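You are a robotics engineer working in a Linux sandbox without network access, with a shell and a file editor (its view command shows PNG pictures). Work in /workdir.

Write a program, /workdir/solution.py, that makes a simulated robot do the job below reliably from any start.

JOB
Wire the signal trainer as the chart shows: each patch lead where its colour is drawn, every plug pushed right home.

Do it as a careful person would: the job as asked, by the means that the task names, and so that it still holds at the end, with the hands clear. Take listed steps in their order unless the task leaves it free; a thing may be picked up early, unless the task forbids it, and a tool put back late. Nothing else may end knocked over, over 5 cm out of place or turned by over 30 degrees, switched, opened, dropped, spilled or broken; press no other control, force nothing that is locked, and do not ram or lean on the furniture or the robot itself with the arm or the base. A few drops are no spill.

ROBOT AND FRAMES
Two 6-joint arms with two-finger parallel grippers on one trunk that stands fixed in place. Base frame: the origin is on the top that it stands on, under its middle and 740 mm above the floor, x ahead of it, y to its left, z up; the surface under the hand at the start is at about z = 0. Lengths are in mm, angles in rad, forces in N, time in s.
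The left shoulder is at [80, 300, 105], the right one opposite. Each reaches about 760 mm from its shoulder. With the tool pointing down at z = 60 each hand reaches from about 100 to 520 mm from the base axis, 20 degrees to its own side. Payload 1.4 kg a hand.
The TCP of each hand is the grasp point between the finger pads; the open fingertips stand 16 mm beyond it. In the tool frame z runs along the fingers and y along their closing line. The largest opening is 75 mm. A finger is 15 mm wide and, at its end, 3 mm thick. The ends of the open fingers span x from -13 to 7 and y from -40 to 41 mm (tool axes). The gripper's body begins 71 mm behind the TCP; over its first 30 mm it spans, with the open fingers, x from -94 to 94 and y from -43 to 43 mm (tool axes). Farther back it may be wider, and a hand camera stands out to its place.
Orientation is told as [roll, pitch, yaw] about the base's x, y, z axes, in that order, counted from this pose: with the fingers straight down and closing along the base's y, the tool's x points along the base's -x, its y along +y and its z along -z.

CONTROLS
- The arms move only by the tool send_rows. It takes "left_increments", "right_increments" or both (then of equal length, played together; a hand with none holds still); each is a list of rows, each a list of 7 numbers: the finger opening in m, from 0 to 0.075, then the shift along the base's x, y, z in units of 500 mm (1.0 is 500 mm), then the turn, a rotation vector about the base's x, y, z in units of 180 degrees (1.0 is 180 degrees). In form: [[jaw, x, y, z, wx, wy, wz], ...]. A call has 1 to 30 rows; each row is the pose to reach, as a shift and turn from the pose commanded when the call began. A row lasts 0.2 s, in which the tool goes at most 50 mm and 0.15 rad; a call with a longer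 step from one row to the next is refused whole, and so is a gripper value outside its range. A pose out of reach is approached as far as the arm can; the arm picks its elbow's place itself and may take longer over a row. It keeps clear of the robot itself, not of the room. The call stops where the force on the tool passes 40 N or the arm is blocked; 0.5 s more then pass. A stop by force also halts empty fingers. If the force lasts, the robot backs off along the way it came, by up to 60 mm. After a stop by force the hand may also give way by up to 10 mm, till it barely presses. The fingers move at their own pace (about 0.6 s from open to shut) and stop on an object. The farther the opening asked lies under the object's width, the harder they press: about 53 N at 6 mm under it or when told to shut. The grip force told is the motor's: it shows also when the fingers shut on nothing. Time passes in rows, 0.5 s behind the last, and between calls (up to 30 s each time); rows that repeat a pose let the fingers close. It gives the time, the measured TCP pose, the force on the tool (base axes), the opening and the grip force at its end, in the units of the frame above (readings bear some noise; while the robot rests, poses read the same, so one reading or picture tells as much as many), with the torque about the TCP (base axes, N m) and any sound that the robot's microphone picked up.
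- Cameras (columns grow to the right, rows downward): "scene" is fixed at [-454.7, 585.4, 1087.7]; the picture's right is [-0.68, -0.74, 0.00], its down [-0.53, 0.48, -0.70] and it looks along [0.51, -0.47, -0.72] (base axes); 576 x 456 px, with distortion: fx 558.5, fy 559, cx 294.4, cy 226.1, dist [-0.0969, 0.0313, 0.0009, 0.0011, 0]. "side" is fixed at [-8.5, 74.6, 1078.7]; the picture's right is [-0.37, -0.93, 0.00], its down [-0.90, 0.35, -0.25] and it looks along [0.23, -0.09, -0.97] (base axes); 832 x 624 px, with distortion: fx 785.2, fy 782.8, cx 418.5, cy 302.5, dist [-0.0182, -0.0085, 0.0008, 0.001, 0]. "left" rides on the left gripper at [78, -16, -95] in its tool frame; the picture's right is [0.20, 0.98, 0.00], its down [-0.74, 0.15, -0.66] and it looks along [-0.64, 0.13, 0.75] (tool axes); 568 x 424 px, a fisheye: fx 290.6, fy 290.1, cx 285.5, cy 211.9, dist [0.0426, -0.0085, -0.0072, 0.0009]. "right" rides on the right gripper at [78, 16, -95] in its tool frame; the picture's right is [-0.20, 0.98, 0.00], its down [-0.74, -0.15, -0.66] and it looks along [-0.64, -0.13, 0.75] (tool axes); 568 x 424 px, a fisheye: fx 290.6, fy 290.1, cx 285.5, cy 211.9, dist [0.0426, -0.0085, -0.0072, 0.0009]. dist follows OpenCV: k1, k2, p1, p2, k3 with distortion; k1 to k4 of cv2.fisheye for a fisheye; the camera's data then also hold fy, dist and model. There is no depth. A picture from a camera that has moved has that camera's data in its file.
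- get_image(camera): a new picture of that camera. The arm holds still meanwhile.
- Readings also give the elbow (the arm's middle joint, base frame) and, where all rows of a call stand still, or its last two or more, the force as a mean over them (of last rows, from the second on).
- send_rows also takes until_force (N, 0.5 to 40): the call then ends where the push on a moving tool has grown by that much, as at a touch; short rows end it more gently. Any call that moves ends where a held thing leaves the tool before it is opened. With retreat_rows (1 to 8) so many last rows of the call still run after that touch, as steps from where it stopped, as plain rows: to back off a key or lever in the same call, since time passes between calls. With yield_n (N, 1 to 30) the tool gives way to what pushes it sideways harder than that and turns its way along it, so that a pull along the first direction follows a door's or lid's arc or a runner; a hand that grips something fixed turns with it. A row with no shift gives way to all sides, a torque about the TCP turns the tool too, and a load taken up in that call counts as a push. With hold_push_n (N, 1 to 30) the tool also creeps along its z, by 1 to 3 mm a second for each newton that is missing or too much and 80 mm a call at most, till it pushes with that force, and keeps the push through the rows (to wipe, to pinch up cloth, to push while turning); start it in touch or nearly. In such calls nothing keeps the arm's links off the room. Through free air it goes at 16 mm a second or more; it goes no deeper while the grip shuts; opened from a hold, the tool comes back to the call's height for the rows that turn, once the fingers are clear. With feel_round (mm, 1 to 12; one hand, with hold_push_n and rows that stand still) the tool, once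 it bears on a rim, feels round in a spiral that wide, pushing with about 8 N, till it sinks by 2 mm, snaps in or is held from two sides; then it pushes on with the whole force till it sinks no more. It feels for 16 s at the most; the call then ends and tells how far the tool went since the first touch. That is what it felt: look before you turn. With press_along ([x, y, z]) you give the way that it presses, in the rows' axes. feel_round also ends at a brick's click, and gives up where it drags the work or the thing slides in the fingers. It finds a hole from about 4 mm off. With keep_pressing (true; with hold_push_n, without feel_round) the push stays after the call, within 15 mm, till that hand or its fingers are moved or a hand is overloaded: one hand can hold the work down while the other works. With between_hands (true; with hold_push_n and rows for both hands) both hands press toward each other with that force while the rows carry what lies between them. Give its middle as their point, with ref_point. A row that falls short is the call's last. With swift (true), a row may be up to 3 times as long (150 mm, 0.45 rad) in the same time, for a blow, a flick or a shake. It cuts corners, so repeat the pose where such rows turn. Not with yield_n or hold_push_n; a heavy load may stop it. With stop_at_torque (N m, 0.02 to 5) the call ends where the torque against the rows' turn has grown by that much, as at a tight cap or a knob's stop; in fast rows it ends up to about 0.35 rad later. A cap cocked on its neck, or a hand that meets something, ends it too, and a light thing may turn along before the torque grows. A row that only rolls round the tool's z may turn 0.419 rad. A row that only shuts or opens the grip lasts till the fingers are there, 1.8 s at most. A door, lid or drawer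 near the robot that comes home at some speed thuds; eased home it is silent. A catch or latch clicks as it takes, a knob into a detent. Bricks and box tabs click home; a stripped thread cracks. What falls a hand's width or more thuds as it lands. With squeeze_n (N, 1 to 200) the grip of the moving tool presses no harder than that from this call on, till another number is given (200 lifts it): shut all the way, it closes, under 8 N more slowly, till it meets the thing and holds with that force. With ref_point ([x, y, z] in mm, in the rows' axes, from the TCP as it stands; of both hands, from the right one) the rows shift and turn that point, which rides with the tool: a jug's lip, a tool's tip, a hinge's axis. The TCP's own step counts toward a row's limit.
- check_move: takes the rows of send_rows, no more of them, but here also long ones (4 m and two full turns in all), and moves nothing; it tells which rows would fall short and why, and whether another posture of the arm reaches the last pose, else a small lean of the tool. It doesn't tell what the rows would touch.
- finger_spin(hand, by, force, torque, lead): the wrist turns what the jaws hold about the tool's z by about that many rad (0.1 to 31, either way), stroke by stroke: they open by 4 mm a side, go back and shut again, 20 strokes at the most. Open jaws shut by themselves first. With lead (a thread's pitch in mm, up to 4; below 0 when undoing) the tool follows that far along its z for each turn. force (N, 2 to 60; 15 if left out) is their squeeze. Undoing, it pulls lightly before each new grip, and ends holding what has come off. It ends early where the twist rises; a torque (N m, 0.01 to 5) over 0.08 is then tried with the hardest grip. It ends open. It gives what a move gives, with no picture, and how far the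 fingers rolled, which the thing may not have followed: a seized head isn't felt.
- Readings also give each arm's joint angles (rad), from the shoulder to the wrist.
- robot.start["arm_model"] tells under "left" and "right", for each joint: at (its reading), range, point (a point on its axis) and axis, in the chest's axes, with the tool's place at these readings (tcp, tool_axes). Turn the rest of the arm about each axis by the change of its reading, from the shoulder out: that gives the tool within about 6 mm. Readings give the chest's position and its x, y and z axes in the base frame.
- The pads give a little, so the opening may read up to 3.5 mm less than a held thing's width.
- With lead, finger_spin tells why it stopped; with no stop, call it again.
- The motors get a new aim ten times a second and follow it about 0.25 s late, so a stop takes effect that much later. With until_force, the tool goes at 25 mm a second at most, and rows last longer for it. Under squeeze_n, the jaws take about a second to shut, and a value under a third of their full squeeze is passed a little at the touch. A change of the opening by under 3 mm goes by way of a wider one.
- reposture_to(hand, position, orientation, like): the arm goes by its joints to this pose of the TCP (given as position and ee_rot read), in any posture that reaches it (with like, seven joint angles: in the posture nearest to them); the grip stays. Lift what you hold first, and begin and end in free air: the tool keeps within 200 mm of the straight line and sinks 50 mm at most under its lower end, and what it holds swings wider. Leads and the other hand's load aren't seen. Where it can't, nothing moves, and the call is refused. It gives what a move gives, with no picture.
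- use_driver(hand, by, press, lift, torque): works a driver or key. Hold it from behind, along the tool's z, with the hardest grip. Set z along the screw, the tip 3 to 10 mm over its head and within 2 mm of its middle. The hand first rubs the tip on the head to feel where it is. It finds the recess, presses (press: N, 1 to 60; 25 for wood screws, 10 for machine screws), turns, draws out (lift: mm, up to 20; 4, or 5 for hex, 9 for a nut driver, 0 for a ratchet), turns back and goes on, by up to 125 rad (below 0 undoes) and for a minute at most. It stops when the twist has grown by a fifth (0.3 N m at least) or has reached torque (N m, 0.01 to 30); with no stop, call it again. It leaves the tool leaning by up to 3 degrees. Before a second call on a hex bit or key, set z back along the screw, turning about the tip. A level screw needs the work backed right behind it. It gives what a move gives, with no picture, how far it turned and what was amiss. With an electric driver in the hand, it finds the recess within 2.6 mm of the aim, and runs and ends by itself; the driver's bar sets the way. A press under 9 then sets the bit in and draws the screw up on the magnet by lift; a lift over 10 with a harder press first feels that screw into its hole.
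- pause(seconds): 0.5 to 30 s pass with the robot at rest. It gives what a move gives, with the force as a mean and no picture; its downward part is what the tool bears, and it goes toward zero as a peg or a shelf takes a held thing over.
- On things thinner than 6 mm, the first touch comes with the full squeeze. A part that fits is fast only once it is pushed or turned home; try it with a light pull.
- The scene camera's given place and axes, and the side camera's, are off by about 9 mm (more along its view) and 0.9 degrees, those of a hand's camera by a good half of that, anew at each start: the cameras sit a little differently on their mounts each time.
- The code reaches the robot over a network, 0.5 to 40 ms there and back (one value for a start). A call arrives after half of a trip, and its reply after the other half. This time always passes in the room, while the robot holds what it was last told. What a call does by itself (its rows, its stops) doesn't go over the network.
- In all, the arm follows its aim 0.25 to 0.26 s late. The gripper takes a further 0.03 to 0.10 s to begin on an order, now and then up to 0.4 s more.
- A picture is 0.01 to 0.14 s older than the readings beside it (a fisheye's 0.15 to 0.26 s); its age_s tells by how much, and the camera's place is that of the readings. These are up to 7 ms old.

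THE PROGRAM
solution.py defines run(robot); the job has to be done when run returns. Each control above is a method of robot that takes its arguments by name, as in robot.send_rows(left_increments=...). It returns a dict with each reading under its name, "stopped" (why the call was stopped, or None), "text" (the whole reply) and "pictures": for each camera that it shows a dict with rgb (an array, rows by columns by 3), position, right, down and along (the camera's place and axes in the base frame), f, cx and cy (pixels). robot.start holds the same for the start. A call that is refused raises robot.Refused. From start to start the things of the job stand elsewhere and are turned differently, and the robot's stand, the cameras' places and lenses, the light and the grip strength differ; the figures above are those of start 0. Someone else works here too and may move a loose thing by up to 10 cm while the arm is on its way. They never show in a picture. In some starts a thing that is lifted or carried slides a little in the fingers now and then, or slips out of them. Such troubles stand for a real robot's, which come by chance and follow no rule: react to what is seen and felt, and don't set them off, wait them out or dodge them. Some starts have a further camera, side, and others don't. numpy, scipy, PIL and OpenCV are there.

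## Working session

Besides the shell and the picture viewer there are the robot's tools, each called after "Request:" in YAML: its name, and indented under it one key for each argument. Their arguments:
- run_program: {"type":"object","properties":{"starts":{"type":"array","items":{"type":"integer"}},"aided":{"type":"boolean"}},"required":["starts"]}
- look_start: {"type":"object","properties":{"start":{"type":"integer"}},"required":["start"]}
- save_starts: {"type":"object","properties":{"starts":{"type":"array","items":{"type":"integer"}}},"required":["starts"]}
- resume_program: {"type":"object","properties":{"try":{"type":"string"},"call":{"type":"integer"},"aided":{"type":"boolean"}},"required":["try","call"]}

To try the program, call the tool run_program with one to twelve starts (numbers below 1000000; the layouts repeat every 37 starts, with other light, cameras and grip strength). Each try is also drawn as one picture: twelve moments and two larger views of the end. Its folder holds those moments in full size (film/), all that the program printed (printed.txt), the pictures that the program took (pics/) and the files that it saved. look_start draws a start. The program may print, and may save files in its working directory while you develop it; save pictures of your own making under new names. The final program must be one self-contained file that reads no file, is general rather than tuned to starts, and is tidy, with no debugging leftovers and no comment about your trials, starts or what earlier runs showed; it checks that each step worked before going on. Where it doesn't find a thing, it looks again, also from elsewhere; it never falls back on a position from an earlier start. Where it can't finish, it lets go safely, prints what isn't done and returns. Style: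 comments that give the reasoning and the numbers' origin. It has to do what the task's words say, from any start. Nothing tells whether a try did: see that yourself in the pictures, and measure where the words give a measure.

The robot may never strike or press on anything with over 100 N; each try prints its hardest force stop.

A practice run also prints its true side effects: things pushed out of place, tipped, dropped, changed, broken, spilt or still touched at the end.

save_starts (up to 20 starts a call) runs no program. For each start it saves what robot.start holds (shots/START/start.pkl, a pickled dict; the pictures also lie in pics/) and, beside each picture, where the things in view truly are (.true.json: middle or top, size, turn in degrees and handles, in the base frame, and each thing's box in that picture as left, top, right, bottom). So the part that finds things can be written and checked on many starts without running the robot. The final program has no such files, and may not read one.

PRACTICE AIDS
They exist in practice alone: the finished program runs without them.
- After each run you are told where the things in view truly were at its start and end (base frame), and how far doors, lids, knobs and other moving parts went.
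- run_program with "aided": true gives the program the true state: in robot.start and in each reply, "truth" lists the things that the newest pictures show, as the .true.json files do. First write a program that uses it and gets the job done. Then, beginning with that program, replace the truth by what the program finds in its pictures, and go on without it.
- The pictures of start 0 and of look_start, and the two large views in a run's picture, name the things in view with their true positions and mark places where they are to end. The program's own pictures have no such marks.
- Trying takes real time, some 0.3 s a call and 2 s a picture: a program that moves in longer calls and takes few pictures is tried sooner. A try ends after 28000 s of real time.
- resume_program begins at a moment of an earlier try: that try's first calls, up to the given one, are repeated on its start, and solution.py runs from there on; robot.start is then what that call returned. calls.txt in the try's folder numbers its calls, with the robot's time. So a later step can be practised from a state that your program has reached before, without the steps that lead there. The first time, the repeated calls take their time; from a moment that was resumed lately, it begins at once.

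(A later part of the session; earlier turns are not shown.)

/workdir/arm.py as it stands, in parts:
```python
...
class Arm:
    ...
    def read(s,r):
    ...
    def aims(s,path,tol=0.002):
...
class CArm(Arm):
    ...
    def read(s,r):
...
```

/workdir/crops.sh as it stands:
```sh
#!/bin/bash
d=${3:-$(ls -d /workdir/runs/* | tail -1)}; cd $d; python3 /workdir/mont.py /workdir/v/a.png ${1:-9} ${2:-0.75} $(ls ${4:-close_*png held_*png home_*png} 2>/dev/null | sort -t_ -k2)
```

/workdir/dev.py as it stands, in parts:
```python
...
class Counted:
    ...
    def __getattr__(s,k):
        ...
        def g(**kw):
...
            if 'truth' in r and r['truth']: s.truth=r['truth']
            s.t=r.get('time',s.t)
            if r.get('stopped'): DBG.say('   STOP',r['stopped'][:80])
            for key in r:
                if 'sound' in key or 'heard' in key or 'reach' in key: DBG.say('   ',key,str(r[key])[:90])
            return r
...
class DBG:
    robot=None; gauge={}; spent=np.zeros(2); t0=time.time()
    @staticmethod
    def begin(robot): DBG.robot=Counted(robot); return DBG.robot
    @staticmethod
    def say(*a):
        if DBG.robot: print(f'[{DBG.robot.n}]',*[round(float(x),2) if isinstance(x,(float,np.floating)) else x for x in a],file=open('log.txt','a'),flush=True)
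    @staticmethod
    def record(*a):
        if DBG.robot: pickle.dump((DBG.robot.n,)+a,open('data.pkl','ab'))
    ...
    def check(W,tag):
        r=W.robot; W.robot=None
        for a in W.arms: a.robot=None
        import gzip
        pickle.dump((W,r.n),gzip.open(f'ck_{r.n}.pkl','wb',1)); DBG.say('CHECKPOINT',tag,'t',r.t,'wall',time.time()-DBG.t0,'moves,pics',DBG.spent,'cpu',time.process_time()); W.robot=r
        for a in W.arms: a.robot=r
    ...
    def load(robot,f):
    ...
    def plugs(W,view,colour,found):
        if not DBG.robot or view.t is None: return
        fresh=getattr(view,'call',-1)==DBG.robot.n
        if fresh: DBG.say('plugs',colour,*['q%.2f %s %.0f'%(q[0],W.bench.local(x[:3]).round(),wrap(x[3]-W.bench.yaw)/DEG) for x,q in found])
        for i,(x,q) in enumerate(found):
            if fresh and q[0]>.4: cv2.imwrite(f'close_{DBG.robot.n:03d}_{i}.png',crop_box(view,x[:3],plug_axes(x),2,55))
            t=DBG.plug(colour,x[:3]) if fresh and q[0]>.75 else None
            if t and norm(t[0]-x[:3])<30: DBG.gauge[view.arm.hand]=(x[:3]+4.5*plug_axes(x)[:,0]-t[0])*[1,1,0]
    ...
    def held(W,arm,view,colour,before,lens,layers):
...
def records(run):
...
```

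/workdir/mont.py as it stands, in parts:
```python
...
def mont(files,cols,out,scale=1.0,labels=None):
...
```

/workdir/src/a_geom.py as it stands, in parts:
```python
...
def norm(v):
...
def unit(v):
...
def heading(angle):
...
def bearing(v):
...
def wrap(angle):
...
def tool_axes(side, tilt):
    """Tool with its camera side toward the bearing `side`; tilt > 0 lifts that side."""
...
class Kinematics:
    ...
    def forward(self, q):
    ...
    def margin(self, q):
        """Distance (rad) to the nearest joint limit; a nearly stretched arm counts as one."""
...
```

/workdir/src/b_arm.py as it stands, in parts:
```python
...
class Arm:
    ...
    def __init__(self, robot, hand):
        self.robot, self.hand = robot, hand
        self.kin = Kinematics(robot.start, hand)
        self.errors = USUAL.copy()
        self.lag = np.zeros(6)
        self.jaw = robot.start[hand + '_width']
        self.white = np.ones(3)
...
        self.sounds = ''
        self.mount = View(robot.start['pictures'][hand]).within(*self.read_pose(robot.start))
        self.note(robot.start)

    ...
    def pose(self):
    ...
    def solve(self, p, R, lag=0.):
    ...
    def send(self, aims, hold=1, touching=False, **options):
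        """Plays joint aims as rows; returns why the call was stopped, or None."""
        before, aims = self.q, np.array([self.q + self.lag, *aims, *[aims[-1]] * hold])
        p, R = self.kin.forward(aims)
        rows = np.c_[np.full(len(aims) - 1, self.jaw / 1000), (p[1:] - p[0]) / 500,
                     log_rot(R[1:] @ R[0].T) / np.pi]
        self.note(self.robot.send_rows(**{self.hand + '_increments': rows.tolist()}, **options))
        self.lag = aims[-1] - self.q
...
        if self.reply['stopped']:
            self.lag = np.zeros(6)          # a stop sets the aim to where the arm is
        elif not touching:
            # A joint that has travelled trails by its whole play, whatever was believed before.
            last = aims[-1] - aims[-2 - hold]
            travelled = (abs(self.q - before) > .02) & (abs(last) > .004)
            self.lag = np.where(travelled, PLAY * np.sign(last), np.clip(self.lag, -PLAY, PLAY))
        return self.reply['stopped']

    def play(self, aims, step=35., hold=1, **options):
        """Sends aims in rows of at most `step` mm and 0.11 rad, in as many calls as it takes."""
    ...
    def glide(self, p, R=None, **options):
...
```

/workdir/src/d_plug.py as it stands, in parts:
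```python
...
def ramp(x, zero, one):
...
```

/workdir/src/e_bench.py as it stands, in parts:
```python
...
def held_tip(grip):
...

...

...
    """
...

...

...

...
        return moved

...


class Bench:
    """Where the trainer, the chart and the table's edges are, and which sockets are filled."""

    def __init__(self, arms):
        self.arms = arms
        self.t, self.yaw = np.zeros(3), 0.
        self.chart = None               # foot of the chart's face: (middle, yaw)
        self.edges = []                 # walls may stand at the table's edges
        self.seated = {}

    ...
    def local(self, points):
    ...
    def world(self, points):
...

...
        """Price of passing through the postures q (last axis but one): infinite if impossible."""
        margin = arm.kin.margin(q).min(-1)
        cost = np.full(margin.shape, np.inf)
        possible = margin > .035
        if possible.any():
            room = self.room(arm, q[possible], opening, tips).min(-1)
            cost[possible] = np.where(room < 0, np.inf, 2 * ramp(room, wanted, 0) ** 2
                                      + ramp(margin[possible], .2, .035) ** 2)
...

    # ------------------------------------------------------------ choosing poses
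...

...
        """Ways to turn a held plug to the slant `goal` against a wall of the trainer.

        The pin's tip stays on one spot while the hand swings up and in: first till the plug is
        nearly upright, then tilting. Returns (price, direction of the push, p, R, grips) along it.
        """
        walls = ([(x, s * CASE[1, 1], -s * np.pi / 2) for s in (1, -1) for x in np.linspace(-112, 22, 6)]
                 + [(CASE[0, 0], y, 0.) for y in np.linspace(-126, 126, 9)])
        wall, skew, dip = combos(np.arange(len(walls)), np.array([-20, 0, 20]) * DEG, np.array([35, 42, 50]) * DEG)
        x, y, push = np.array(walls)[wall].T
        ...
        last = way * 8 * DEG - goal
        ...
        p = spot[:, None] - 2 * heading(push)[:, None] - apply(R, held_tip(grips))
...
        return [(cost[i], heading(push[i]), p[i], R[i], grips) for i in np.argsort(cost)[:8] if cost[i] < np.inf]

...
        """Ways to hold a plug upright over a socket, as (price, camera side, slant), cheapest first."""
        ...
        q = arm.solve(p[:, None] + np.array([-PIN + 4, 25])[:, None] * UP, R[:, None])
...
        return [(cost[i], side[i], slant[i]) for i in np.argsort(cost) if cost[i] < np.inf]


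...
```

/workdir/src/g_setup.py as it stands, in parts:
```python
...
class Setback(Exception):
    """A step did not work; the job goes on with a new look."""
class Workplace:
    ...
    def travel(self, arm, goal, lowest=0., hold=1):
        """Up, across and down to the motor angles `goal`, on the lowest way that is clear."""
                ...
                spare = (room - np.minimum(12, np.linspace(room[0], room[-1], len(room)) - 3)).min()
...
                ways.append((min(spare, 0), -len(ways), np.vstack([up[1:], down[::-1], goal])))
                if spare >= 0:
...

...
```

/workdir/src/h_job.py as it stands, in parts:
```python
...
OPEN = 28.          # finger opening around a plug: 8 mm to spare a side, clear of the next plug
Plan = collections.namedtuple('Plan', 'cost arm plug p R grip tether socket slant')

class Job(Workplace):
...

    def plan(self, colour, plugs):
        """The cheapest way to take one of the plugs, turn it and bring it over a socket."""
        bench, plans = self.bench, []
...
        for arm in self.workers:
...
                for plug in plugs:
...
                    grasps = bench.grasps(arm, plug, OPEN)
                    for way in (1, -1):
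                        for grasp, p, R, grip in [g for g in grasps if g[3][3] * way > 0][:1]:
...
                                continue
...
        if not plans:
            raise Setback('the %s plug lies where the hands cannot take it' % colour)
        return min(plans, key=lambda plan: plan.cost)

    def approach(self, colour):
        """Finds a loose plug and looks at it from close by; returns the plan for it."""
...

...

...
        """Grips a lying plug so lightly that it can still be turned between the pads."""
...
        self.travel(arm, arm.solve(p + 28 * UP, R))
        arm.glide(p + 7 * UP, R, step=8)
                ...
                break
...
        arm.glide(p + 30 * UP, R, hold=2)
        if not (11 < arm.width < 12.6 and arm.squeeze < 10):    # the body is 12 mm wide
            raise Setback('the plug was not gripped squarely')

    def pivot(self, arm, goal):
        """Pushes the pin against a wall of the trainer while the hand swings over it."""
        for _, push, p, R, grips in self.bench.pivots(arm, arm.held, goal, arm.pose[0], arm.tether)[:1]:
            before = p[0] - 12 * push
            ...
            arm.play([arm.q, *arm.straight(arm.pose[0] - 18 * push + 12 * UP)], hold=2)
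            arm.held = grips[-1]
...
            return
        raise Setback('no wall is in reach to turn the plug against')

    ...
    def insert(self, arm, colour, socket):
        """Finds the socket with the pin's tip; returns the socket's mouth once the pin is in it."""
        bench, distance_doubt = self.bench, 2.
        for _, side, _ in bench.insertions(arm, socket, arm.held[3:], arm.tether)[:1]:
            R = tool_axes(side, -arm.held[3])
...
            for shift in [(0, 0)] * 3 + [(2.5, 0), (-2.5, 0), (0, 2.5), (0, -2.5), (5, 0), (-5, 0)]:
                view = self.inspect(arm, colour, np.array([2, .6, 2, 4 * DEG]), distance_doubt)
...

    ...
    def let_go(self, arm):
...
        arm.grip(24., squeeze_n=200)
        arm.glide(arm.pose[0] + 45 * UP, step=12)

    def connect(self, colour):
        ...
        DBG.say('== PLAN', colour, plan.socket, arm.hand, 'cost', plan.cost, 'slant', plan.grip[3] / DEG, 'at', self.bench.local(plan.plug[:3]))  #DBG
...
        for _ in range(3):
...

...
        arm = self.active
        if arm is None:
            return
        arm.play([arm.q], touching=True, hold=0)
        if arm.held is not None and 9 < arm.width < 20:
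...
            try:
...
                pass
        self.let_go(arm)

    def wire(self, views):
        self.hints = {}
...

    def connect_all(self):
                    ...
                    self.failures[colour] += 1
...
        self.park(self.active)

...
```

View /workdir/v/a.png

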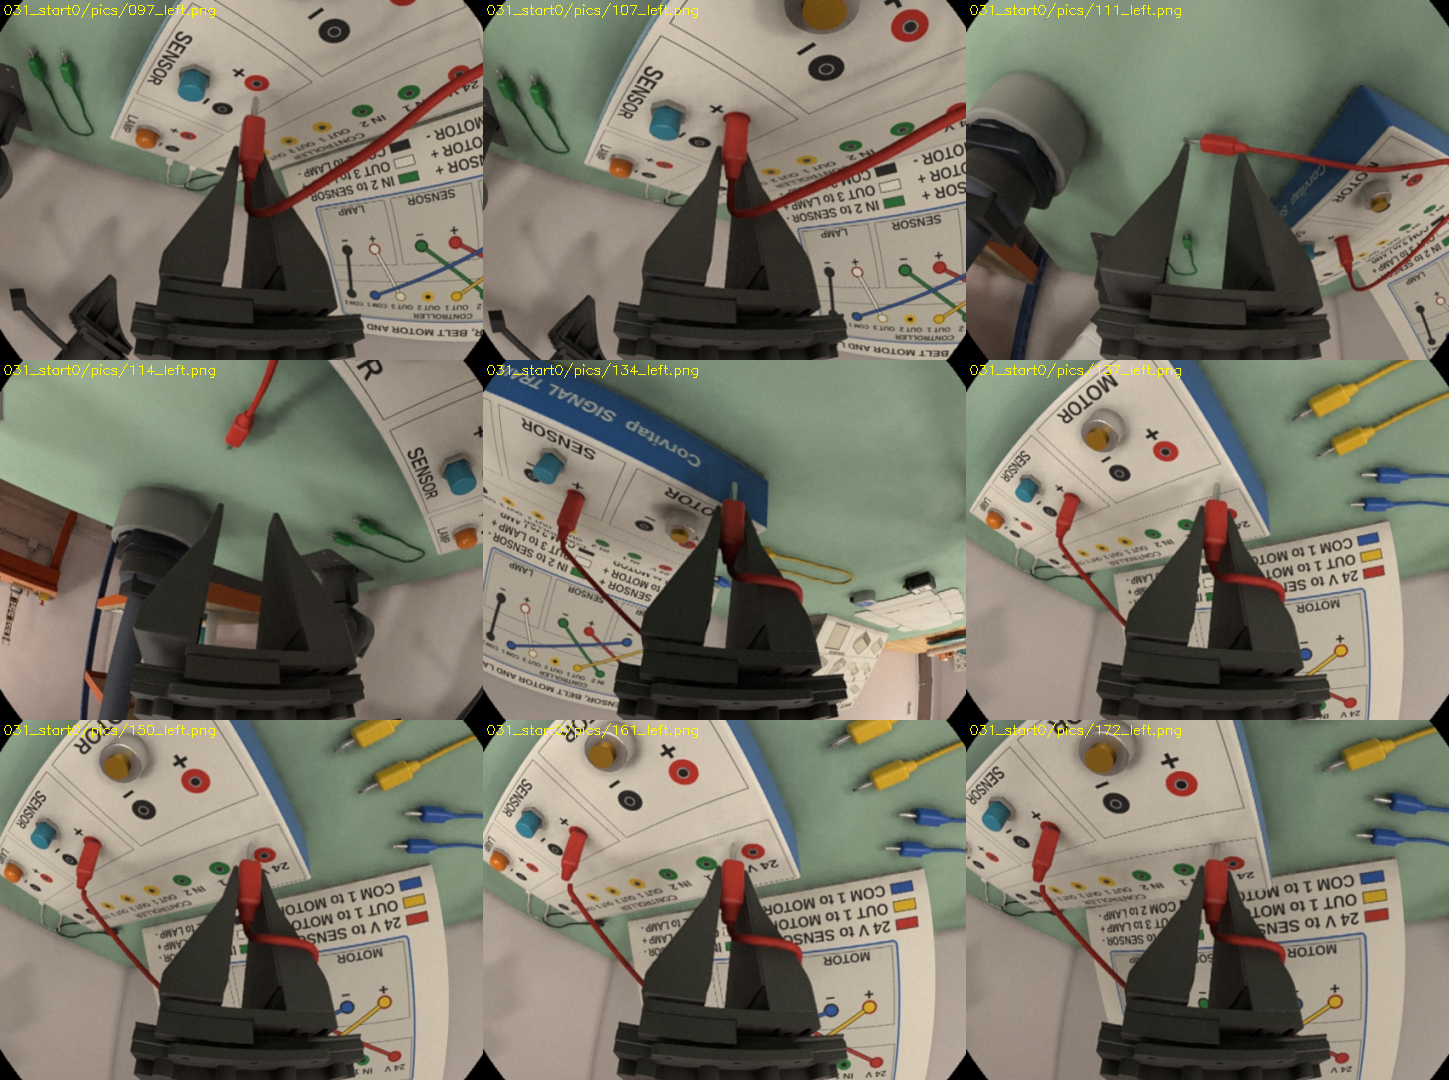

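```bash
cd /workdir && python3 - <<'E'
s=open('src/e_bench.py').read()
s=s.replace('''class Bench:
''','''class Tether:
    """The cable of a held plug, wound about the fingers as about a drum.

    It leaves them on the side away from the pin (`way`) and runs to `anchor`: the seated other
    plug if `fixed`, else where the rest of the lead lies.
    """
    LENGTH, DRUM = 320., 38.

    def __init__(self, arm, q, way, anchor, fixed):
        self.kin, self.anchor, self.fixed = arm.kin, anchor, fixed
        self.exit = np.pi * (way < 0)
        self.bearing = 0.
        wound = self.along(q[None])[1][0]
        self.bearing = wrap(wound) + q[0] - q[5] + self.exit

    def along(self, q):
        """The anchor's bearing, the winding and the spare length at postures (last axis but one)."""
        p, R = self.kin.forward(q)
        to = self.anchor - p - R @ [-25, 0, -25]
        bearings = np.unwrap(np.insert(bearing(to), 0, self.bearing, -1))[..., 1:]
        wound = bearings - (q[..., 0] - q[..., 5]) - self.exit
        flat = norm(to[..., :2]) + self.DRUM * np.maximum(abs(wound) - 70 * DEG, 0)
        # The bends behind the two plugs take about 45 mm.
        return bearings, wound, self.LENGTH - 45 - np.hypot(flat, to[..., 2]) * self.fixed

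    def after(self, q):
        moved = copy.copy(self)
        moved.bearing = self.along(q)[0][-1]
        return moved

    def cost(self, q):
        _, wound, spare = self.along(q)
        return (np.maximum(abs(wound) / (130 * DEG) - 1, 0) ** 2 * 3 + np.maximum(1 - spare / 80, 0) ** 2 * 5).max(-1)


class Bench:
''')
s=s.replace('''    def cost(self, arm, q, opening, wanted=10., tips=True):''','''    def cost(self, arm, q, opening, wanted=10., tips=True, tether=None):''')
s=s.replace('''                                      + ramp(margin[possible], .2, .035) ** 2)
        return cost
''','''                                      + ramp(margin[possible], .2, .035) ** 2)
        return cost + (tether.cost(q) if tether else 0)
''')
s=s.replace("def pivots(self, arm, grip, goal, near):","def pivots(self, arm, grip, goal, near, tether):")
s=s.replace('''        cost = (self.cost(arm, arm.solve(p[:, ::2] + 2 * UP, R[:, ::2]), 12) + norm(spot - near) / 120
                + abs(skew) * 2 + ramp(dip, 50 * DEG, 35 * DEG) ** 2)''','''        cost = (self.cost(arm, arm.solve(p[:, ::2] + 2 * UP, R[:, ::2]), 12, tether=tether)
                + norm(spot - near) / 120 + abs(skew) * 2 + ramp(dip, 50 * DEG, 35 * DEG) ** 2)''')
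s=s.replace("def insertions(self, arm, socket, slants):","def insertions(self, arm, socket, slants, tether=None):")
s=s.replace('''        cost = self.cost(arm, q, 18, wanted=15) + ((slant - 17 * DEG) / (15 * DEG)) ** 2 + .1 * q[:, 0, 5] ** 2
''','''        cost = (self.cost(arm, q, 18, 15., tether=tether) + ((slant - 17 * DEG) / (15 * DEG)) ** 2
                + .1 * q[:, 0, 5] ** 2)
''')
open('src/e_bench.py','w').write(s)

s=open('src/b_arm.py').read()
s=s.replace("        self.held = None                # the grip on the plug in hand\n","        self.held = self.tether = None  # the grip on the plug in hand, and its cable\n")
s=s.replace("        self.lag = aims[-1] - self.q\n","        self.lag = aims[-1] - self.q\n        if self.tether:\n            self.tether = self.tether.after(self.q[None] if self.reply['stopped'] else aims)\n")
open('src/b_arm.py','w').write(s)

s=open('src/g_setup.py').read()
s=s.replace('''                ways.append((min(spare, 0)''','''                if arm.tether:
                    spare = min(spare, arm.tether.along(path)[2].min() / 2 - 5)
                ways.append((min(spare, 0)''')
open('src/g_setup.py','w').write(s)

s=open('src/h_job.py').read()
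s=s.replace("'cost arm plug p R grip socket slant'","'cost arm plug p R grip tether socket slant'")
a=s.index("    def plan("); b=s.index("    def approach(")
s=s[:a]+'''    def plan(self, colour, plugs):
        """The cheapest way to take one of the plugs, turn it and bring it over a socket."""
        bench, plans = self.bench, []
        # The nearer free socket comes first, so that the lead's other end is not dragged along.
        socket, other = sorted(self.wiring[colour], key=lambda i: (
            i in bench.seated, norm(bench.world(SOCKETS[i]) - plugs[0][:3])))
        fixed = other in bench.seated
        for arm in self.workers:
            for _, _, slant in bench.insertions(arm, socket, np.arange(10, 31, 5) * DEG)[:1]:
                for plug in plugs:
                    anchor = bench.world(SOCKETS[other]) + 45 * UP if fixed else plug[:3] - 120 * heading(plug[3])
                    # Of two plugs, the one on the socket's side leaves the other uncovered.
                    extra = 1.5 * max(ramp(unit(o[:3] - plug[:3]) @ unit(bench.world(SOCKETS[socket]) - plug[:3]), 0, .4)
                                      for o in plugs) + .4 * (arm is not self.active)
                    grasps = bench.grasps(arm, plug, OPEN)
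                    for way in (1, -1):
                        for grasp, p, R, grip in [g for g in grasps if g[3][3] * way > 0][:1]:
                            if plans and grasp + extra > min(plan.cost for plan in plans):
                                continue
                            tether = Tether(arm, arm.solve(p, R), way, anchor, fixed)
                            for pivot, _, swing, axes, _ in bench.pivots(arm, grip, slant, plug[:3], tether)[:1]:
                                insertion = bench.insertions(arm, socket, [slant], tether.after(arm.solve(swing, axes)))[0][0]
                                plans.append(Plan(extra + grasp + pivot + insertion, arm, plug, p, R, grip, tether, socket, slant))
        if not plans:
            raise Setback('the %s plug lies where the hands cannot take it' % colour)
        return min(plans, key=lambda plan: plan.cost)

'''+s[b:]
s=s.replace('''    def take(self, arm, p, R, grip):
        """Grips a lying plug so lightly that it can still be turned between the pads."""
''','''    def take(self, plan):
        """Grips a lying plug so lightly that it can still be turned between the pads."""
        arm, p, R = plan.arm, plan.p, plan.R
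''')
s=s.replace('''        arm.glide(p + 30 * UP, R, hold=2)
        arm.held = grip
''','''        arm.held, arm.tether, self.taken = plan.grip, plan.tether, plan
        arm.glide(p + 30 * UP, R, hold=2)
''')
s=s.replace("self.take(arm, plan.p, plan.R, plan.grip)","self.take(plan)")
s=s.replace("self.bench.pivots(arm, arm.held, goal, arm.pose[0])","self.bench.pivots(arm, arm.held, goal, arm.pose[0], arm.tether)")
s=s.replace("bench.insertions(arm, socket, arm.held[3:])","bench.insertions(arm, socket, arm.held[3:], arm.tether)")
s=s.replace('''            self.travel(arm, arm.solve(bench.world(SOCKETS[socket]) + 20 * UP - R @ held_tip(arm.held), R), 150, hold=2)
''','''            p = bench.world(SOCKETS[socket]) + 20 * UP - R @ held_tip(arm.held)
            self.travel(arm, arm.solve(p, R), 140, hold=2)
            DBG.say('hover', bench.local(arm.pose[0]) - bench.local(p), 'side', (side - bench.yaw) / DEG, 'wound, spare', np.array(arm.tether.along(arm.q[None]))[1:, 0] / [DEG, 1])  #DBG
            if norm(arm.pose[0] - p) > 16:
                raise Setback('the cable holds the hand back')
''')
s=s.replace("        arm.held = None\n","        arm.held = arm.tether = None\n")
s=s.replace("            arm.held = grips[-1]\n","            arm.held = grips[-1]\n            DBG.say('pivoted at', self.bench.local(p[-1]), 'wound, spare', np.array(arm.tether.along(arm.q[None]))[1:, 0] / [DEG, 1])  #DBG\n")
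a=s.index("    def recover("); b=s.index("    def wire(")
s=s[:a]+'''    def recover(self):
        """After a setback: takes a held plug back to where it lay, which unwinds its cable; lets go."""
        arm = self.active
        if arm is None:
            return
        arm.play([arm.q], touching=True, hold=0)
        if arm.held is not None and 9 < arm.width < 20:
            p, R = self.taken.p, self.taken.R
            try:
                self.travel(arm, arm.solve(p + UP * max(8, 8 - (p + R @ held_tip(arm.held))[2]), R))
            except Setback:
                pass
        self.let_go(arm)

'''+s[b:]
s=s.replace("self.recover(colour)","self.recover()")
open('src/h_job.py','w').write(s)

s=open('dev.py').read()
s=s.replace("s.n+=1; r=f(**kw)","s.n+=1; t0=time.time(); r=f(**kw); DBG.spent[k=='get_image']+=time.time()-t0")
s=s.replace("robot=None; gauge={};","robot=None; gauge={}; spent=np.zeros(2);")
s=s.replace("'wall',time.time()-DBG.t0)","'wall',time.time()-DBG.t0,'moves,pics',DBG.spent,'cpu',time.process_time())")
s=s.replace("fresh and q[0]>.6 else","fresh and q[0]>.75 else")
open('dev.py','w').write(s)
E
cat > t15.py <<'E'
from dev import *
import gzip,cProfile
W,n=pickle.load(gzip.open('runs/031_start0/ck_87.pkl','rb')); b=W.bench
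for a in W.arms: a.tether=None
x=np.r_[b.world(vec(-208.7,64.6,6)),-161*DEG+b.yaw,0,0]
t=time.time(); P=W.plan('red',[x]); print(time.time()-t,P.cost,P.arm.hand,P.grip[3]/DEG,P.socket)
arm=P.arm; T=P.tether; print(np.array(T.along(arm.solve(P.p,P.R)[None]))[1:,0]/[DEG,1])
for c,push,p,R,g in b.pivots(arm,P.grip,P.slant,x[:3],T)[:3]:
    q=arm.solve(p,R); print('piv',c,b.local(p[-1]),np.array(T.along(q))[1:,-1]/[DEG,1]); T2=T.after(q)
    c,side,sl=b.insertions(arm,0,[P.slant],T2)[0]; Ri=tool_axes(side,-sl); print('  ins',c,side/DEG,np.array(T2.along(arm.solve(b.world(SOCKETS[0])+45*UP,Ri)[None]))[1:,0]/[DEG,1])
E
python3 t15.py
```

```text
0.14773154258728027 6.551342368500919 left -70.0 0
[-58.6 109.4]
piv 2.4368574163193837 [-112.   144.1   82.9] [-163.5   76.7]
  ins 1.2427156711439982 63.74845280745787 [-185.5   80.5]
piv 2.583528838217075 [-85.  144.1  82.9] [-151.6   90.5]
  ins 1.2427156711439982 63.74845280745787 [-185.5   80.5]
piv 2.6287746984546256 [-112.   144.1   82.9] [-163.5   76.7]
  ins 1.2427156711439982 63.74845280745787 [-185.5   80.5]
```

```bash
cd /workdir && cat > res.sh <<'E'
#!/bin/bash
# usage: res.sh run call [python lines]   (no args: whole run)
if [ -z "$1" ]; then printf "import sys\nsys.path.insert(0,'/workdir')\nfrom dev import *\n" > /workdir/solution.py; exit; fi
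cat > /workdir/solution.py <<F
import sys
sys.path.insert(0,'/workdir')
from dev import *
def run(robot):
    W=DBG.load(robot,'/workdir/runs/$1/ck_$2.pkl')
    for a in W.arms: a.tether=None
    ${3:-W.connect_all()}
F
E
chmod +x res.sh; ./res.sh 031_start0 87 "W.failures.update({c:1 for c in W.wiring}); W.connect_all()"
cat > log.sh <<'E'
#!/bin/bash
# usage: log.sh [run] [extra exclude regex]
d=/workdir/runs/${1:-$(ls /workdir/runs | tail -1)}; echo $d; grep -Ev "travel|tour|calibrated|^ |${2:-zzzz}" $d/log.txt | cut -c1-150 | tr -s ' '
E
chmod +x log.sh
```

```text
(no output)
```

Request:
resume_program:
  try: "031_start0"
  call: 87
  aided: true

```text
start 0: the program ran to its end; ended at 1284 s after 509 calls; force stops 0; side effects: none; picture: runs/032_start0/film.png
truly, at the start (base frame, mm): red patch lead middle [176.0, 173.0, 3.0]; red banana plug middle [140.0, 76.0, 6.0], turned -105.0 degrees; red banana plug middle [179.0, 69.0, 6.0], turned -107.0 degrees; green patch lead middle [174.0, -263.0, 3.0]; green banana plug middle [128.0, -171.0, 6.0], turned -65.0 degrees; green banana plug middle [166.0, -160.0, 6.0], turned -74.0 degrees; yellow patch lead middle [316.0, 271.0, 3.0]; yellow banana plug middle [323.0, 168.0, 6.0], turned -59.0 degrees; yellow banana plug middle [362.0, 178.0, 6.0], turned -78.0 degrees; white patch lead middle [393.0, -386.0, 4.0]; white banana plug middle [339.0, -294.0, 6.0], turned -90.0 degrees; white banana plug middle [378.0, -286.0, 6.0], turned 125.0 degrees; blue patch lead middle [456.0, 305.0, 3.0]; blue banana plug middle [407.0, 214.0, 6.0], turned -110.0 degrees; blue banana plug middle [445.0, 202.0, 6.0], turned -102.0 degrees; black patch lead middle [447.0, -365.0, 4.0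]
truly, at the end (base frame, mm): red patch lead middle [263.0, 56.0, 56.0]; red banana plug middle [149.0, 34.0, 9.0], turned 51.0 degrees; red banana plug middle [296.0, -24.0, 60.0], turned 117.0 degrees; green patch lead middle [346.0, -73.0, 94.0]; green banana plug middle [362.0, 9.0, 60.0], turned -78.0 degrees; green banana plug middle [296.0, -62.0, 60.0], turned 66.0 degrees; yellow patch lead middle [305.0, -1.0, 95.0]; yellow banana plug middle [295.0, 71.0, 60.0], turned 119.0 degrees; yellow banana plug middle [363.0, -25.0, 60.0], turned -136.0 degrees; white patch lead middle [314.0, -185.0, 40.0]; white banana plug middle [296.0, -119.0, 60.0], turned -141.0 degrees; white banana plug middle [365.0, -213.0, 6.0], turned -1.0 degrees; blue patch lead middle [315.0, -78.0, 97.0]; blue banana plug middle [363.0, -130.0, 60.0], turned -144.0 degrees; blue banana plug middle [295.0, 33.0, 63.0], turned 178.0 degrees; black patch lead middle [354.0, -219.0, 58.0]
```

```bash
cd /workdir; ./log.sh "" "down|gripped|pivot [0-9]" | head -190
```

```text
/workdir/runs/032_start0
[87] CHECKPOINT red t 0 wall 139.41 moves,pics [0. 0.] cpu 0.41
[89] plugs red q0.55 [-203. 60. 5.] -174
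[92] plugs red q0.74 [-208. 65. 5.] -159
[95] plugs red q0.71 [-207. 64. 5.] -166
[100] plugs red q0.58 [-212. 70. 4.] -142
[104] plugs red q0.74 [-206. 63. 5.] -166
[104] SETBACK the red plug does not stay where it was seen
[107] CHECKPOINT red t 283.0 wall 173.2 moves,pics [5.1 5.1] cpu 2.42
[111] plugs red q0.60 [-212. 71. 4.] -142
[115] plugs red q0.75 [-207. 63. 5.] -167
[119] plugs red q0.78 [-206. 64. 5.] -160
[122] plugs red q0.73 [-207. 63. 5.] -166
[127] plugs red q0.57 [-213. 70. 4.] -142
[127] SETBACK the red plug does not stay where it was seen
[130] CHECKPOINT yellow t 356.2 wall 208.54 moves,pics [9.1 9.1] cpu 4.53
[134] plugs yellow q0.82 [-38. 216. 7.] -75 q0.85 [ 0. 226. 7.] -75
[134] == PLAN yellow 8 left cost 1.52 slant -54.99 at [-38.4 216. 6.6]
[145] pivoted at [-31.6 146. 83.2] wound, spare [ 4.3 275. ]
[146] held [ 9.9 0. 13.7] 15 -> [11.2 0.6 16. ] 26 q 0.74 w 11.7 truth [13.9 0.3 12.4] 33
[148] hover [2.4 2.3 1.8] side 116.86 wound, spare [-30.3 275. ]
[149] held [11.2 0.6 16. ] 26 -> [11.4 1. 16.2] 31 q 0.57 w 10.8 truth [12. 0.8 12.8] 32
[149] sight 8 tip-hole [ 1.6 4.3 21.6] mouth-kin [0.9 1.1 0.1]
[154] peck 0.45 [-0.9 1.1 -4. ] [-6.2 3.8 7.5]
[155] press 8 [-1.2 1.2 -4.4] [ 1.8 -0.2 15.5] 
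[158] held [13.4 0.2 10.9] 31 -> [13.4 0.1 11.1] 31 q 0.52 w 10.8 truth [12.1 1.8 13. ] 32
[158] sight 8 tip-hole [-0.3 -0.5 18.1] mouth-kin [-0.3 0.4 0.3]
[162] peck 0.56 [ 1.1 0. -9.4] [-4.2 1.2 5.7]
[163] heard snap
[163] press 22.0 [ 1. 2.6 -17.4] [-0.6 0.6 19.8] snap
[165] HOME grip [15.6 -0.6 11.3] 28 side 1 tip err [-0.9 0.3 -0.9]
[167] CHECKPOINT yellow t 430.8 wall 289.62 moves,pics [13.4 13.4] cpu 5.8
[169] plugs yellow q0.37 [-200. 68. 6.] -63 q0.84 [ 5. 207. 6.] 7
[169] == PLAN yellow 3 left cost 1.65 slant -54.85 at [ 4.7 206.7 6. ]
[179] pivoted at [-31.6 146. 83.2] wound, spare [143.1 174.6]
[180] held [ 9.8 0. 13.7] 15 -> [11.5 0.7 15.8] 25 q 0.71 w 11.7 truth [14.6 2.4 11.1] 32
[182] hover [-0.2 3.1 -0.6] side 133.75 wound, spare [ -6.8 147.1]
[183] held [11.5 0.7 15.8] 25 -> [11.7 0.9 15. ] 26 q 0.64 w 10.8 truth [10.8 4.5 12.8] 32
[183] sight 3 tip-hole [-1.2 3.3 19.7] mouth-kin [0.3 1.1 0.4]
[187] peck 0.28 [-1.3 0.9 -3.2] [0.1 0.4 2.9]
[188] press 8 [-1.2 1.9 -4.5] [ 3.4 -4.3 12.8] 
[191] held [13.1 0.4 11.3] 26 -> [13.1 0.1 12. ] 28 q 0.69 w 10.8 truth [12.2 3.3 13.2] 32
[191] sight 3 tip-hole [-0.8 -1.2 20.7] mouth-kin [1.3 1.6 0.5]
[196] peck 0.13 [-1. 0.5 -2.2] [-3.2 2.5 3.7]
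[197] press 8 [-0.8 1.5 -2.8] [ 2.5 -4.5 13.4] 
[200] held [14. -0.2 9.6] 28 -> [13.9 -0.1 10.5] 30 q 0.66 w 10.8 truth [12.2 4.2 13.2] 32
[200] sight 3 tip-hole [ 4.7 -0.2 22.5] mouth-kin [0.7 1.3 0.5]
[207] peck 1.39 [-0.6 -1.9 -4.9] [-1.9 2.6 2.2]
[208] press 8 [ 0.5 -0.3 -11.8] [ 3.6 -3.1 9.8] 
[209] heard snap
[209] press 22.0 [ -0.9 2.8 -18.8] [-1.5 2.3 16.5] snap
[211] HOME grip [15.1 -0. 10.9] 30 side 0 tip err [-1. 0.1 -0.4]
[213] CHECKPOINT blue t 520.3 wall 415.9 moves,pics [18.9 18.9] cpu 7.25
[215] plugs blue q0.82 [ 48. 264. 7.] -107 q0.88 [ 86. 251. 6.] -107
[215] == PLAN blue 9 left cost 2.21 slant -54.98 at [ 47.6 263.7 6.7]
[225] pivoted at [ -4.8 145.3 82.6] wound, spare [-29.3 275. ]
[226] held [ 9.1 0. 13.8] 10 -> [ 8.9 0.2 15.4] 18 q 0.53 w 11.7 truth [ 8.9 1. 13.9] 17
[228] hover [2.8 0.1 3.7] side 172.52 wound, spare [-108.4 275. ]
[229] held [ 8.9 0.2 15.4] 18 -> [ 8. 0.4 15.6] 18 q 0.67 w 10.8 truth [ 6.4 -1.2 15.4] 18
[229] sight 9 tip-hole [ 2.7 0.6 23.9] mouth-kin [ 0.7 0.3 -0.1]
[236] peck 0.91 [-1.7 0.7 -2. ] [-2.9 4.7 5. ]
[237] press 8 [ 1.7 0.4 -11. ] [ 1.3 -0.8 7.6] 
[238] press 22.0 [ 1.9 1.5 -16.5] [-0.8 -0.1 19.8] 
[242] press 30.0 [ 0.7 4.6 -21.7] [ 1.3 -2.4 26.5] 
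[246] press 34.0 [ 1.1 5.5 -22.4] [ 1.6 -2.3 31.3] 
[249] SETBACK the plug did not go home
[253] left hand out of reach, approached as far as the arm can row 5 (row 5: joint 4 at its end (1 is at the shoulder); short by 12.0 mm and 0.0 r
[253] CHECKPOINT blue t 603.5 wall 548.97 moves,pics [21.4 21.4] cpu 8.42
[255] plugs blue q0.78 [ 29. 253. 5.] -35 q0.85 [ 46. 212. 7.] -112
[257] plugs blue q0.80 [ 29. 254. 6.] -35 q0.82 [ 46. 212. 7.] -111
[257] == PLAN blue 9 left cost 1.83 slant -55.02 at [ 45.7 212.3 6.9]
[266] pivoted at [ -4.8 145.3 82.6] wound, spare [-35.7 275. ]
[267] held [ 9.1 0. 13.8] 10 -> [ 8.4 0.3 16.4] 23 q 0.73 w 11.7 truth [ 9.9 0.9 14.2] 22
[269] hover [-0.8 3.2 -1.8] side 172.52 wound, spare [-115.4 275. ]
[270] held [ 8.4 0.3 16.4] 23 -> [ 7.5 0.7 16.9] 25 q 0.68 w 10.8 truth [ 5.8 -0.5 16. ] 22
[270] sight 9 tip-hole [-2.7 4. 18.3] mouth-kin [ 0.9 0.5 -0.2]
[273] peck 0.56 [-0. -0. -7.5] [0. 2.8 5.8]
[274] heard snap
[274] press 22.0 [ -0.3 1.1 -17.3] [ 1.3 -0.2 19. ] snap
[276] HOME grip [ 9.2 0.6 16.6] 24 side -2 tip err [-1.1 0.9 0. ]
[278] CHECKPOINT blue t 651.0 wall 608.69 moves,pics [25.5 25.5] cpu 10.3
[280] plugs blue q0.87 [-35. 194. 6.] 90
[283] plugs blue q0.80 [-37. 196. 6.] 91
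[283] == PLAN blue 6 right cost 10.51 slant -70.04 at [-37.3 196.3 5.5]
[300] pivoted at [-129.6 94.5 83. ] wound, spare [148.7 142.7]
[301] held [11.5 0. 12.9] 15 -> [7.7 0.4 9.6] 2 q 0.55 w 11.7 truth [ 5.2 0.1 16.7] -2
[305] pivoted at [-129.9 125.6 79.1] wound, spare [140.5 137.1]
[306] held [9.7 0.4 9.3] 15 -> [10.3 -0.1 10.3] 13 q 0.49 w 11.7 truth [ 7.7 -0.3 15.4] 17
[309] hover [-2.2 -0.2 -0.5] side -51.43 wound, spare [155.6 68.7]
[310] held [10.3 -0.1 10.3] 13 -> [ 9.9 -0.4 11.9] 17 q 0.81 w 10.8 truth [ 8.9 -5.6 13.7] 17
[310] sight 6 tip-hole [-3.2 0.2 18. ] mouth-kin [ 1.9 -1.2 0.1]
[313] peck 0.34 [-0.7 0.4 -9.7] [-8. -1. 1.9]
[314] heard snap
[314] press 22.0 [ -1.1 -1. -18. ] [ 1. 0.7 21.3] snap
[316] HOME grip [ 9.9 1.1 13.2] 18 side -2 tip err [-0.3 -0.3 -1.2]
[318] CHECKPOINT green t 731.9 wall 740.7 moves,pics [31. 31.] cpu 12.05
[320] plugs green q0.83 [-235. -131. 6.] 105 q0.81 [-196. -120. 6.] 105
[320] == PLAN green 11 right cost 1.31 slant -50.08 at [-195.6 -120.3 6.1]
[332] pivoted at [-132.7 -126. 83.8] wound, spare [ 77.8 275. ]
[333] held [10.2 0. 13.9] 20 -> [ 7.6 -0.7 15.6] 26 q 0.83 w 11.7 truth [ 9.6 1.2 13.7] 23
[335] hover [0.9 2.3 0.2] side -115.46 wound, spare [ 3.4 275. ]
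[336] held [ 7.6 -0.7 15.6] 26 -> [ 6.7 -1. 16. ] 25 q 0.66 w 10.8 truth [ 7.7 3.6 14.1] 23
[336] sight 11 tip-hole [ 0.5 4.6 20.4] mouth-kin [ 0.9 -0.7 -0.2]
[340] peck 0.55 [-0. 0.2 -3.3] [-7.4 -4.1 7.7]
[341] press 8 [ 2.1 1.4 -13.3] [1.7 1.2 8.5] 
[342] heard snap
[342] press 22.0 [ 0.9 -1.4 -20.5] [-0.9 1.1 19.8] snap
[344] HOME grip [ 9.4 0.7 13.5] 24 side -1 tip err [-2.4 -1.2 2.4]
[346] CHECKPOINT green t 794.0 wall 809.55 moves,pics [34.5 34.5] cpu 13.56
[348] plugs green
[352] plugs green
[356] plugs green q0.63 [-230. -65. 5.] 164
[358] plugs green q0.74 [-235. -67. 6.] 161
[358] == PLAN green 2 right cost 6.16 slant 85.02 at [-235.3 -66.7 6.3]
[367] pivoted at [-113.5 -139.4 85.5] wound, spare [140.6 68.4]
[368] held [-8.2 0. 19.9] 15 -> [-10.2 -0.9 18.1] 17 q 0.65 w 11.7 truth [-6.2 1.5 14.8] 15
[371] hover [ 2.4 -2.1 -6.2] side -84.93 wound, spare [135.3 126.6]
[372] held [-10.2 -0.9 18.1] 17 -> [-11.1 -0.6 17.5] 15 q 0.41 w 11.1 truth [-10.9 3.2 16.3] 15
[372] sight 2 tip-hole [ 0.7 -1.4 13.6] mouth-kin [0.3 0.1 0.7]
[379] peck 1.29 [-1.2 1.5 -3.4] [-1.7 -2. 1. ]
[380] press 8 [-1.5 1. -4.5] [ 5.5 4.2 13.1] 
[383] held [-9.1 -0.1 14. ] 15 -> [-8.8 -0.1 15.1] 17 q 0.37 w 11.1 truth [-11.7 3.2 16. ] 16
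[383] sight 2 tip-hole [-0.4 -1.5 24.3] mouth-kin [ 0.5 -0.6 0.3]
[387] peck 0.46 [-1.5 -2. -1.4] [0. 1.2 5.4]
[390] held [-8.1 0. 13.9] 17 -> [-8.7 -0. 13.8] 18 q 0.36 w 11.1 truth [-10.9 2.7 16.4] 16
[390] sight 2 tip-hole [-0.8 -1.9 22.8] mouth-kin [0.1 0.5 0.6]
[394] peck 0.14 [-0.5 0.2 -3.9] [ 0.5 -1.7 2.5]
[395] press 8 [ -0.7 -0.1 -11.9] [2.5 0.7 8.2] 
[396] heard snap
[396] press 22.0 [ -1. -1. -18.5] [-1.2 -1.8 17.4] snap
[398] HOME grip [-7.9 0.1 15.5] 17 side -1 tip err [-0.4 0.4 -1.8]
[400] CHECKPOINT white t 911.8 wall 951.09 moves,pics [41.9 41.9] cpu 15.81
[402] plugs white q0.84 [ -24. -254. 7.] 109 q0.87 [ 16. -246. 7.] 109
[402] == PLAN white 12 right cost 3.03 slant 70.09 at [ -23.7 -253.8 7.1]
[411] pivoted at [ 22. -141. 84.6] wound, spare [ -2. 275.]
[412] held [-6.5 0. 18.8] 15 -> [-8.9 -0.2 17. ] 12 q 0.45 w 11.7 truth [-6.6 -1.4 14. ] 12
[415] hover [-1.3 -1.5 -0.3] side -143.3 wound, spare [-114. 275.]
[416] held [-8.9 -0.2 17. ] 12 -> [-7.6 -0.7 16.8] 9 q 0.14 w 11.1 truth [-5. 1.9 15.4] 11
[416] sight 12 tip-hole [-1. -0.7 19.1] mouth-kin [ 0.1 -0.5 0.6]
[422] peck 0.04 [-1.4 -0.2 -3.8] [-5.1 -4.4 5.5]
[423] press 8 [-0.6 -0.4 -4.5] [ 2.9 1.1 16. ] 
[426] held [-5.6 -0.2 13.2] 9 -> [-4.6 -0.3 12.9] 7 q 0.17 w 10.8 truth [-3.8 2.6 15. ] 6
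[426] sight 12 tip-hole [ 0.8 0.7 20. ] mouth-kin [ 0.7 -1.1 0.7]
[429] peck 0.55 [-0.5 -0.5 -5.6] [-5.9 -2.3 5. ]
[430] press 8 [-0.6 -0.8 -9.3] [ 0.7 1.3 12. ] 
[431] press 22.0 [ -0.9 -1.2 -11.6] [-0.8 3.2 23.3] 
[435] heard snap
[435] press 30.0 [ -3.1 -2.6 -19.6] [-0.2 1.6 27.2] snap
[437] HOME grip [-4.5 -0.2 14.4] 4 side 0 tip err [ 1.4 -0. -1.6]
[439] CHECKPOINT white t 985.5 wall 1061.82 moves,pics [46.5 46.5] cpu 17.64
[441] plugs white
[443] plugs white q0.71 [ 96. -145. 6.] -173
[445] plugs white q0.75 [ 95. -145. 8.] 7
[445] == PLAN white 5 right cost 4.34 slant -69.65 at [ 94.9 -145.4 7.7]
[458] pivoted at [ -31.6 -144.3 82.9] wound, spare [-143. 152.8]
[459] held [11.2 0. 12.8] 15 -> [11.7 -0.4 15. ] 21 q 0.66 w 11.7 truth [14. 1.1 10. ] 13
[461] hover [-5.1 -4.4 -8.3] side -96.61 wound, spare [-45.3 186.7]
[462] held [11.7 -0.4 15. ] 21 -> [13.7 -1.1 14.2] 20 q 0.17 w 10.8 truth [13.6 2.3 10.8] 33
[462] sight 5 tip-hole [-6.8 -7.8 11.9] mouth-kin [0.4 0. 0.1]
[466] peck 0.49 [-0.9 0.2 -5.3] [-2.7 -3. 2.9]
[467] press 8 [-1.1 0.3 -6.2] [ 3.5 0.9 14.3] 
[470] held [15.8 -0.3 8.6] 20 -> [17.4 -0.1 9.3] 20 q 0.16 w 10.8 truth [16. 3.2 10.8] 7
[470] sight 5 tip-hole [ 0.8 -3.2 19. ] mouth-kin [0. 0.2 0.4]
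[475] peck 0.45 [ 0.3 1.9 -6.3] [-2.8 -3. 5.9]
[476] press 8 [ 0.2 0.8 -7.9] [ 4.1 1.5 14.6] 
[479] held [19.4 0.8 3.7] 20 -> [18.6 0.6 3.6] 21 q 0.13 w 10.8 truth [13.5 3.4 11.5] 33
[479] SETBACK the panel does not show
[483] CHECKPOINT white t 1069.6 wall 1189.59 moves,pics [52.7 52.7] cpu 19.57
[485] plugs white q0.53 [ 89. -140. 6.] -64
[487] plugs white q0.73 [ 83. -140. 8.] 108
[487] == PLAN white 5 right cost 1.25 slant -50.1 at [ 83.3 -139.9 8.1]
[497] STOP stopped in row 12 (right hand): the held thing left the tool; the commanded pose
[498] pivoted at [ 22. -146.4 83.2] wound, spare [-118.2 149.1]
[498] SETBACK the plug slipped from the fingers
[501] CHECKPOINT black t 1108.0 wall 1230.57 moves,pics [54.3 54.3] cpu 20.41
[503] plugs black q0.41 [ 96. -212. 6.] -22 q0.65 [ 118. -192. 5.] -50
[506] plugs black q0.74 [ 114. -193. 6.] -40
[506] == PLAN black 7 right cost 6.27 slant -75.1 at [ 114.4 -193.3 6. ]
[516] pivoted at [-129.1 -125.9 82.7] wound, spare [-161.5 275. ]
[517] held [11.8 0. 12.4] 15 -> [ 4.3 -0.6 9.7] 23 q 0.53 w 11.7
[519] hover [0.6 2.8 0.9] side -246.73 wound, spare [-86.8 275. ]
[520] held [ 4.3 -0.6 9.7] 23 -> [ 4.2 -0.6 9.2] 21 q 0.53 w 10.8
[520] SETBACK the panel does not show
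[524] CHECKPOINT black t 1157.6 wall 1286.53 moves,pics [57.5 57.5] cpu 21.71
[526] plugs black q0.55 [ 31. -214. 6.] -32
[528] plugs black q0.62 [ 31. -213. 5.] -32
[528] == PLAN black 7 right cost 4.4 slant -70.2 at [ 31.5 -213. 4.7]
[540] pivoted at [ -31.6 -144.3 82.9] wound, spare [-75.9 275. ]
[541] held [11.3 0. 12.7] 15 -> [11.6 -0.2 13.9] 20 q 0.39 w 11.7
[543] hover [-1.3 -0.8 -1.2] side -96.73 wound, spare [-44.1 275. ]
```

```bash
cd /workdir && ./log.sh "" "down|gripped|pivot [0-9]" | tail -n +191; grep -E "^\[(23[0-9]|24[0-9]|25[0-3])\]" runs/032_start0/log.txt | grep -E "heard|STOP"; sed -i "s/DBG.spent\[k=='get_image'\]/DBG.spent[int(k=='get_image')]/" dev.py; ./crops.sh 10 0.68 "" "held_*png home_*png"
```

```text
[544] held [11.6 -0.2 13.9] 20 -> [12.2 -0.3 14.5] 20 q 0.55 w 10.8
[544] sight 7 tip-hole [-2.4 -1.8 18.1] mouth-kin [ 0.7 -0.4 0. ]
[547] peck 0.43 [-2.7 -1.2 -5.3] [-6.3 -1.1 6.2]
[548] press 8 [-3.5 -0.3 -5.9] [ 1.9 -0.1 15.8] 
[551] held [14.3 0.5 9. ] 20 -> [13.4 0.4 9.5] 23 q 0.51 w 10.8
[551] sight 7 tip-hole [-3.7 -3. 12.6] mouth-kin [ 0.9 -0.3 0.5]
[556] peck 0.42 [-1.2 -0.3 -1.8] [-6.1 -1.3 6.5]
[557] press 8 [-1.7 0.3 -2. ] [ 2.2 1.5 11.9] 
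[560] held [14. 0.7 7.8] 23 -> [14.4 0.7 8.8] 25 q 0.51 w 10.8
[560] sight 7 tip-hole [-1.9 -1.1 19.1] mouth-kin [ 1.1 -0.8 0.4]
[565] peck 0.21 [-0.3 0.1 -8.6] [-2.2 -0.8 4.6]
[566] heard snap
[566] press 22.0 [ -1. -1. -17.4] [ 0.8 0.2 20.3] snap
[568] home: no print
[570] CHECKPOINT black t 1239.0 wall 1409.71 moves,pics [63.1 63.1] cpu 23.15
[572] plugs black q0.43 [ 25. -168. 7.] 151
[574] plugs black q0.47 [ 30. -171. 6.] 154
[576] plugs black
[578] plugs black q0.42 [ 39. -179. 6.] -28
[580] plugs black q0.47 [ 29. -173. 6.] 151
[582] plugs black
[584] plugs black
[586] plugs black q0.52 [ 29. -171. 6.] 151
[588] plugs black
[590] plugs black
[592] plugs black q0.48 [ 30. -173. 6.] -30
[592] SETBACK the black plug lies where the hands cannot take it
```

View /workdir/v/a.png

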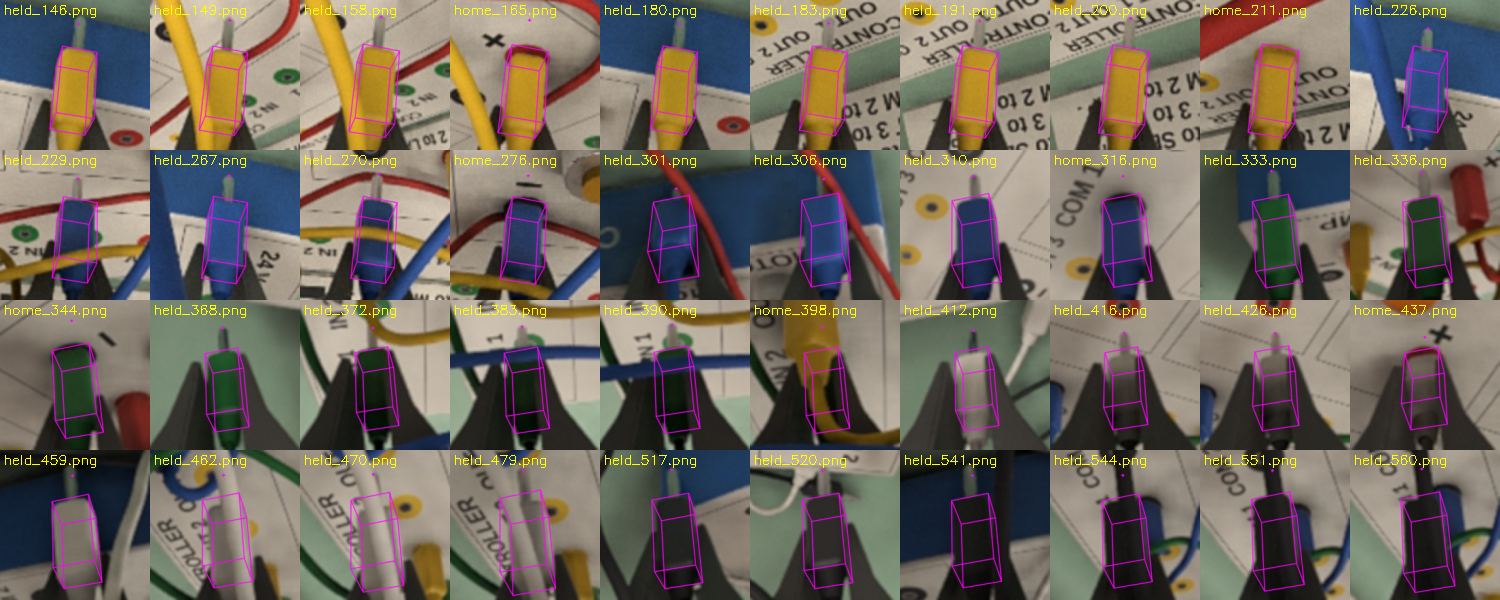

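```bash
cd /workdir && cat > vw.py <<'E'
from dev import *
import sys
run='runs/'+sys.argv[1]; cols=int(sys.argv[2]); sc=float(sys.argv[3]); want=[int(a) for a in sys.argv[4:]]
V={r[0]:r[2] for r in records(run) if r[1]=='view'}
mont([cv2.imdecode(V[n].rgb,1)[...,::-1].copy() for n in want],cols,'v/a.png',sc,labels=[str(n) for n in want])
E
python3 vw.py 032_start0 4 0.68 89 100 229 280 310 348 372 441 443 462 479 487 520 544 572 586
```

```text
(no output)
```

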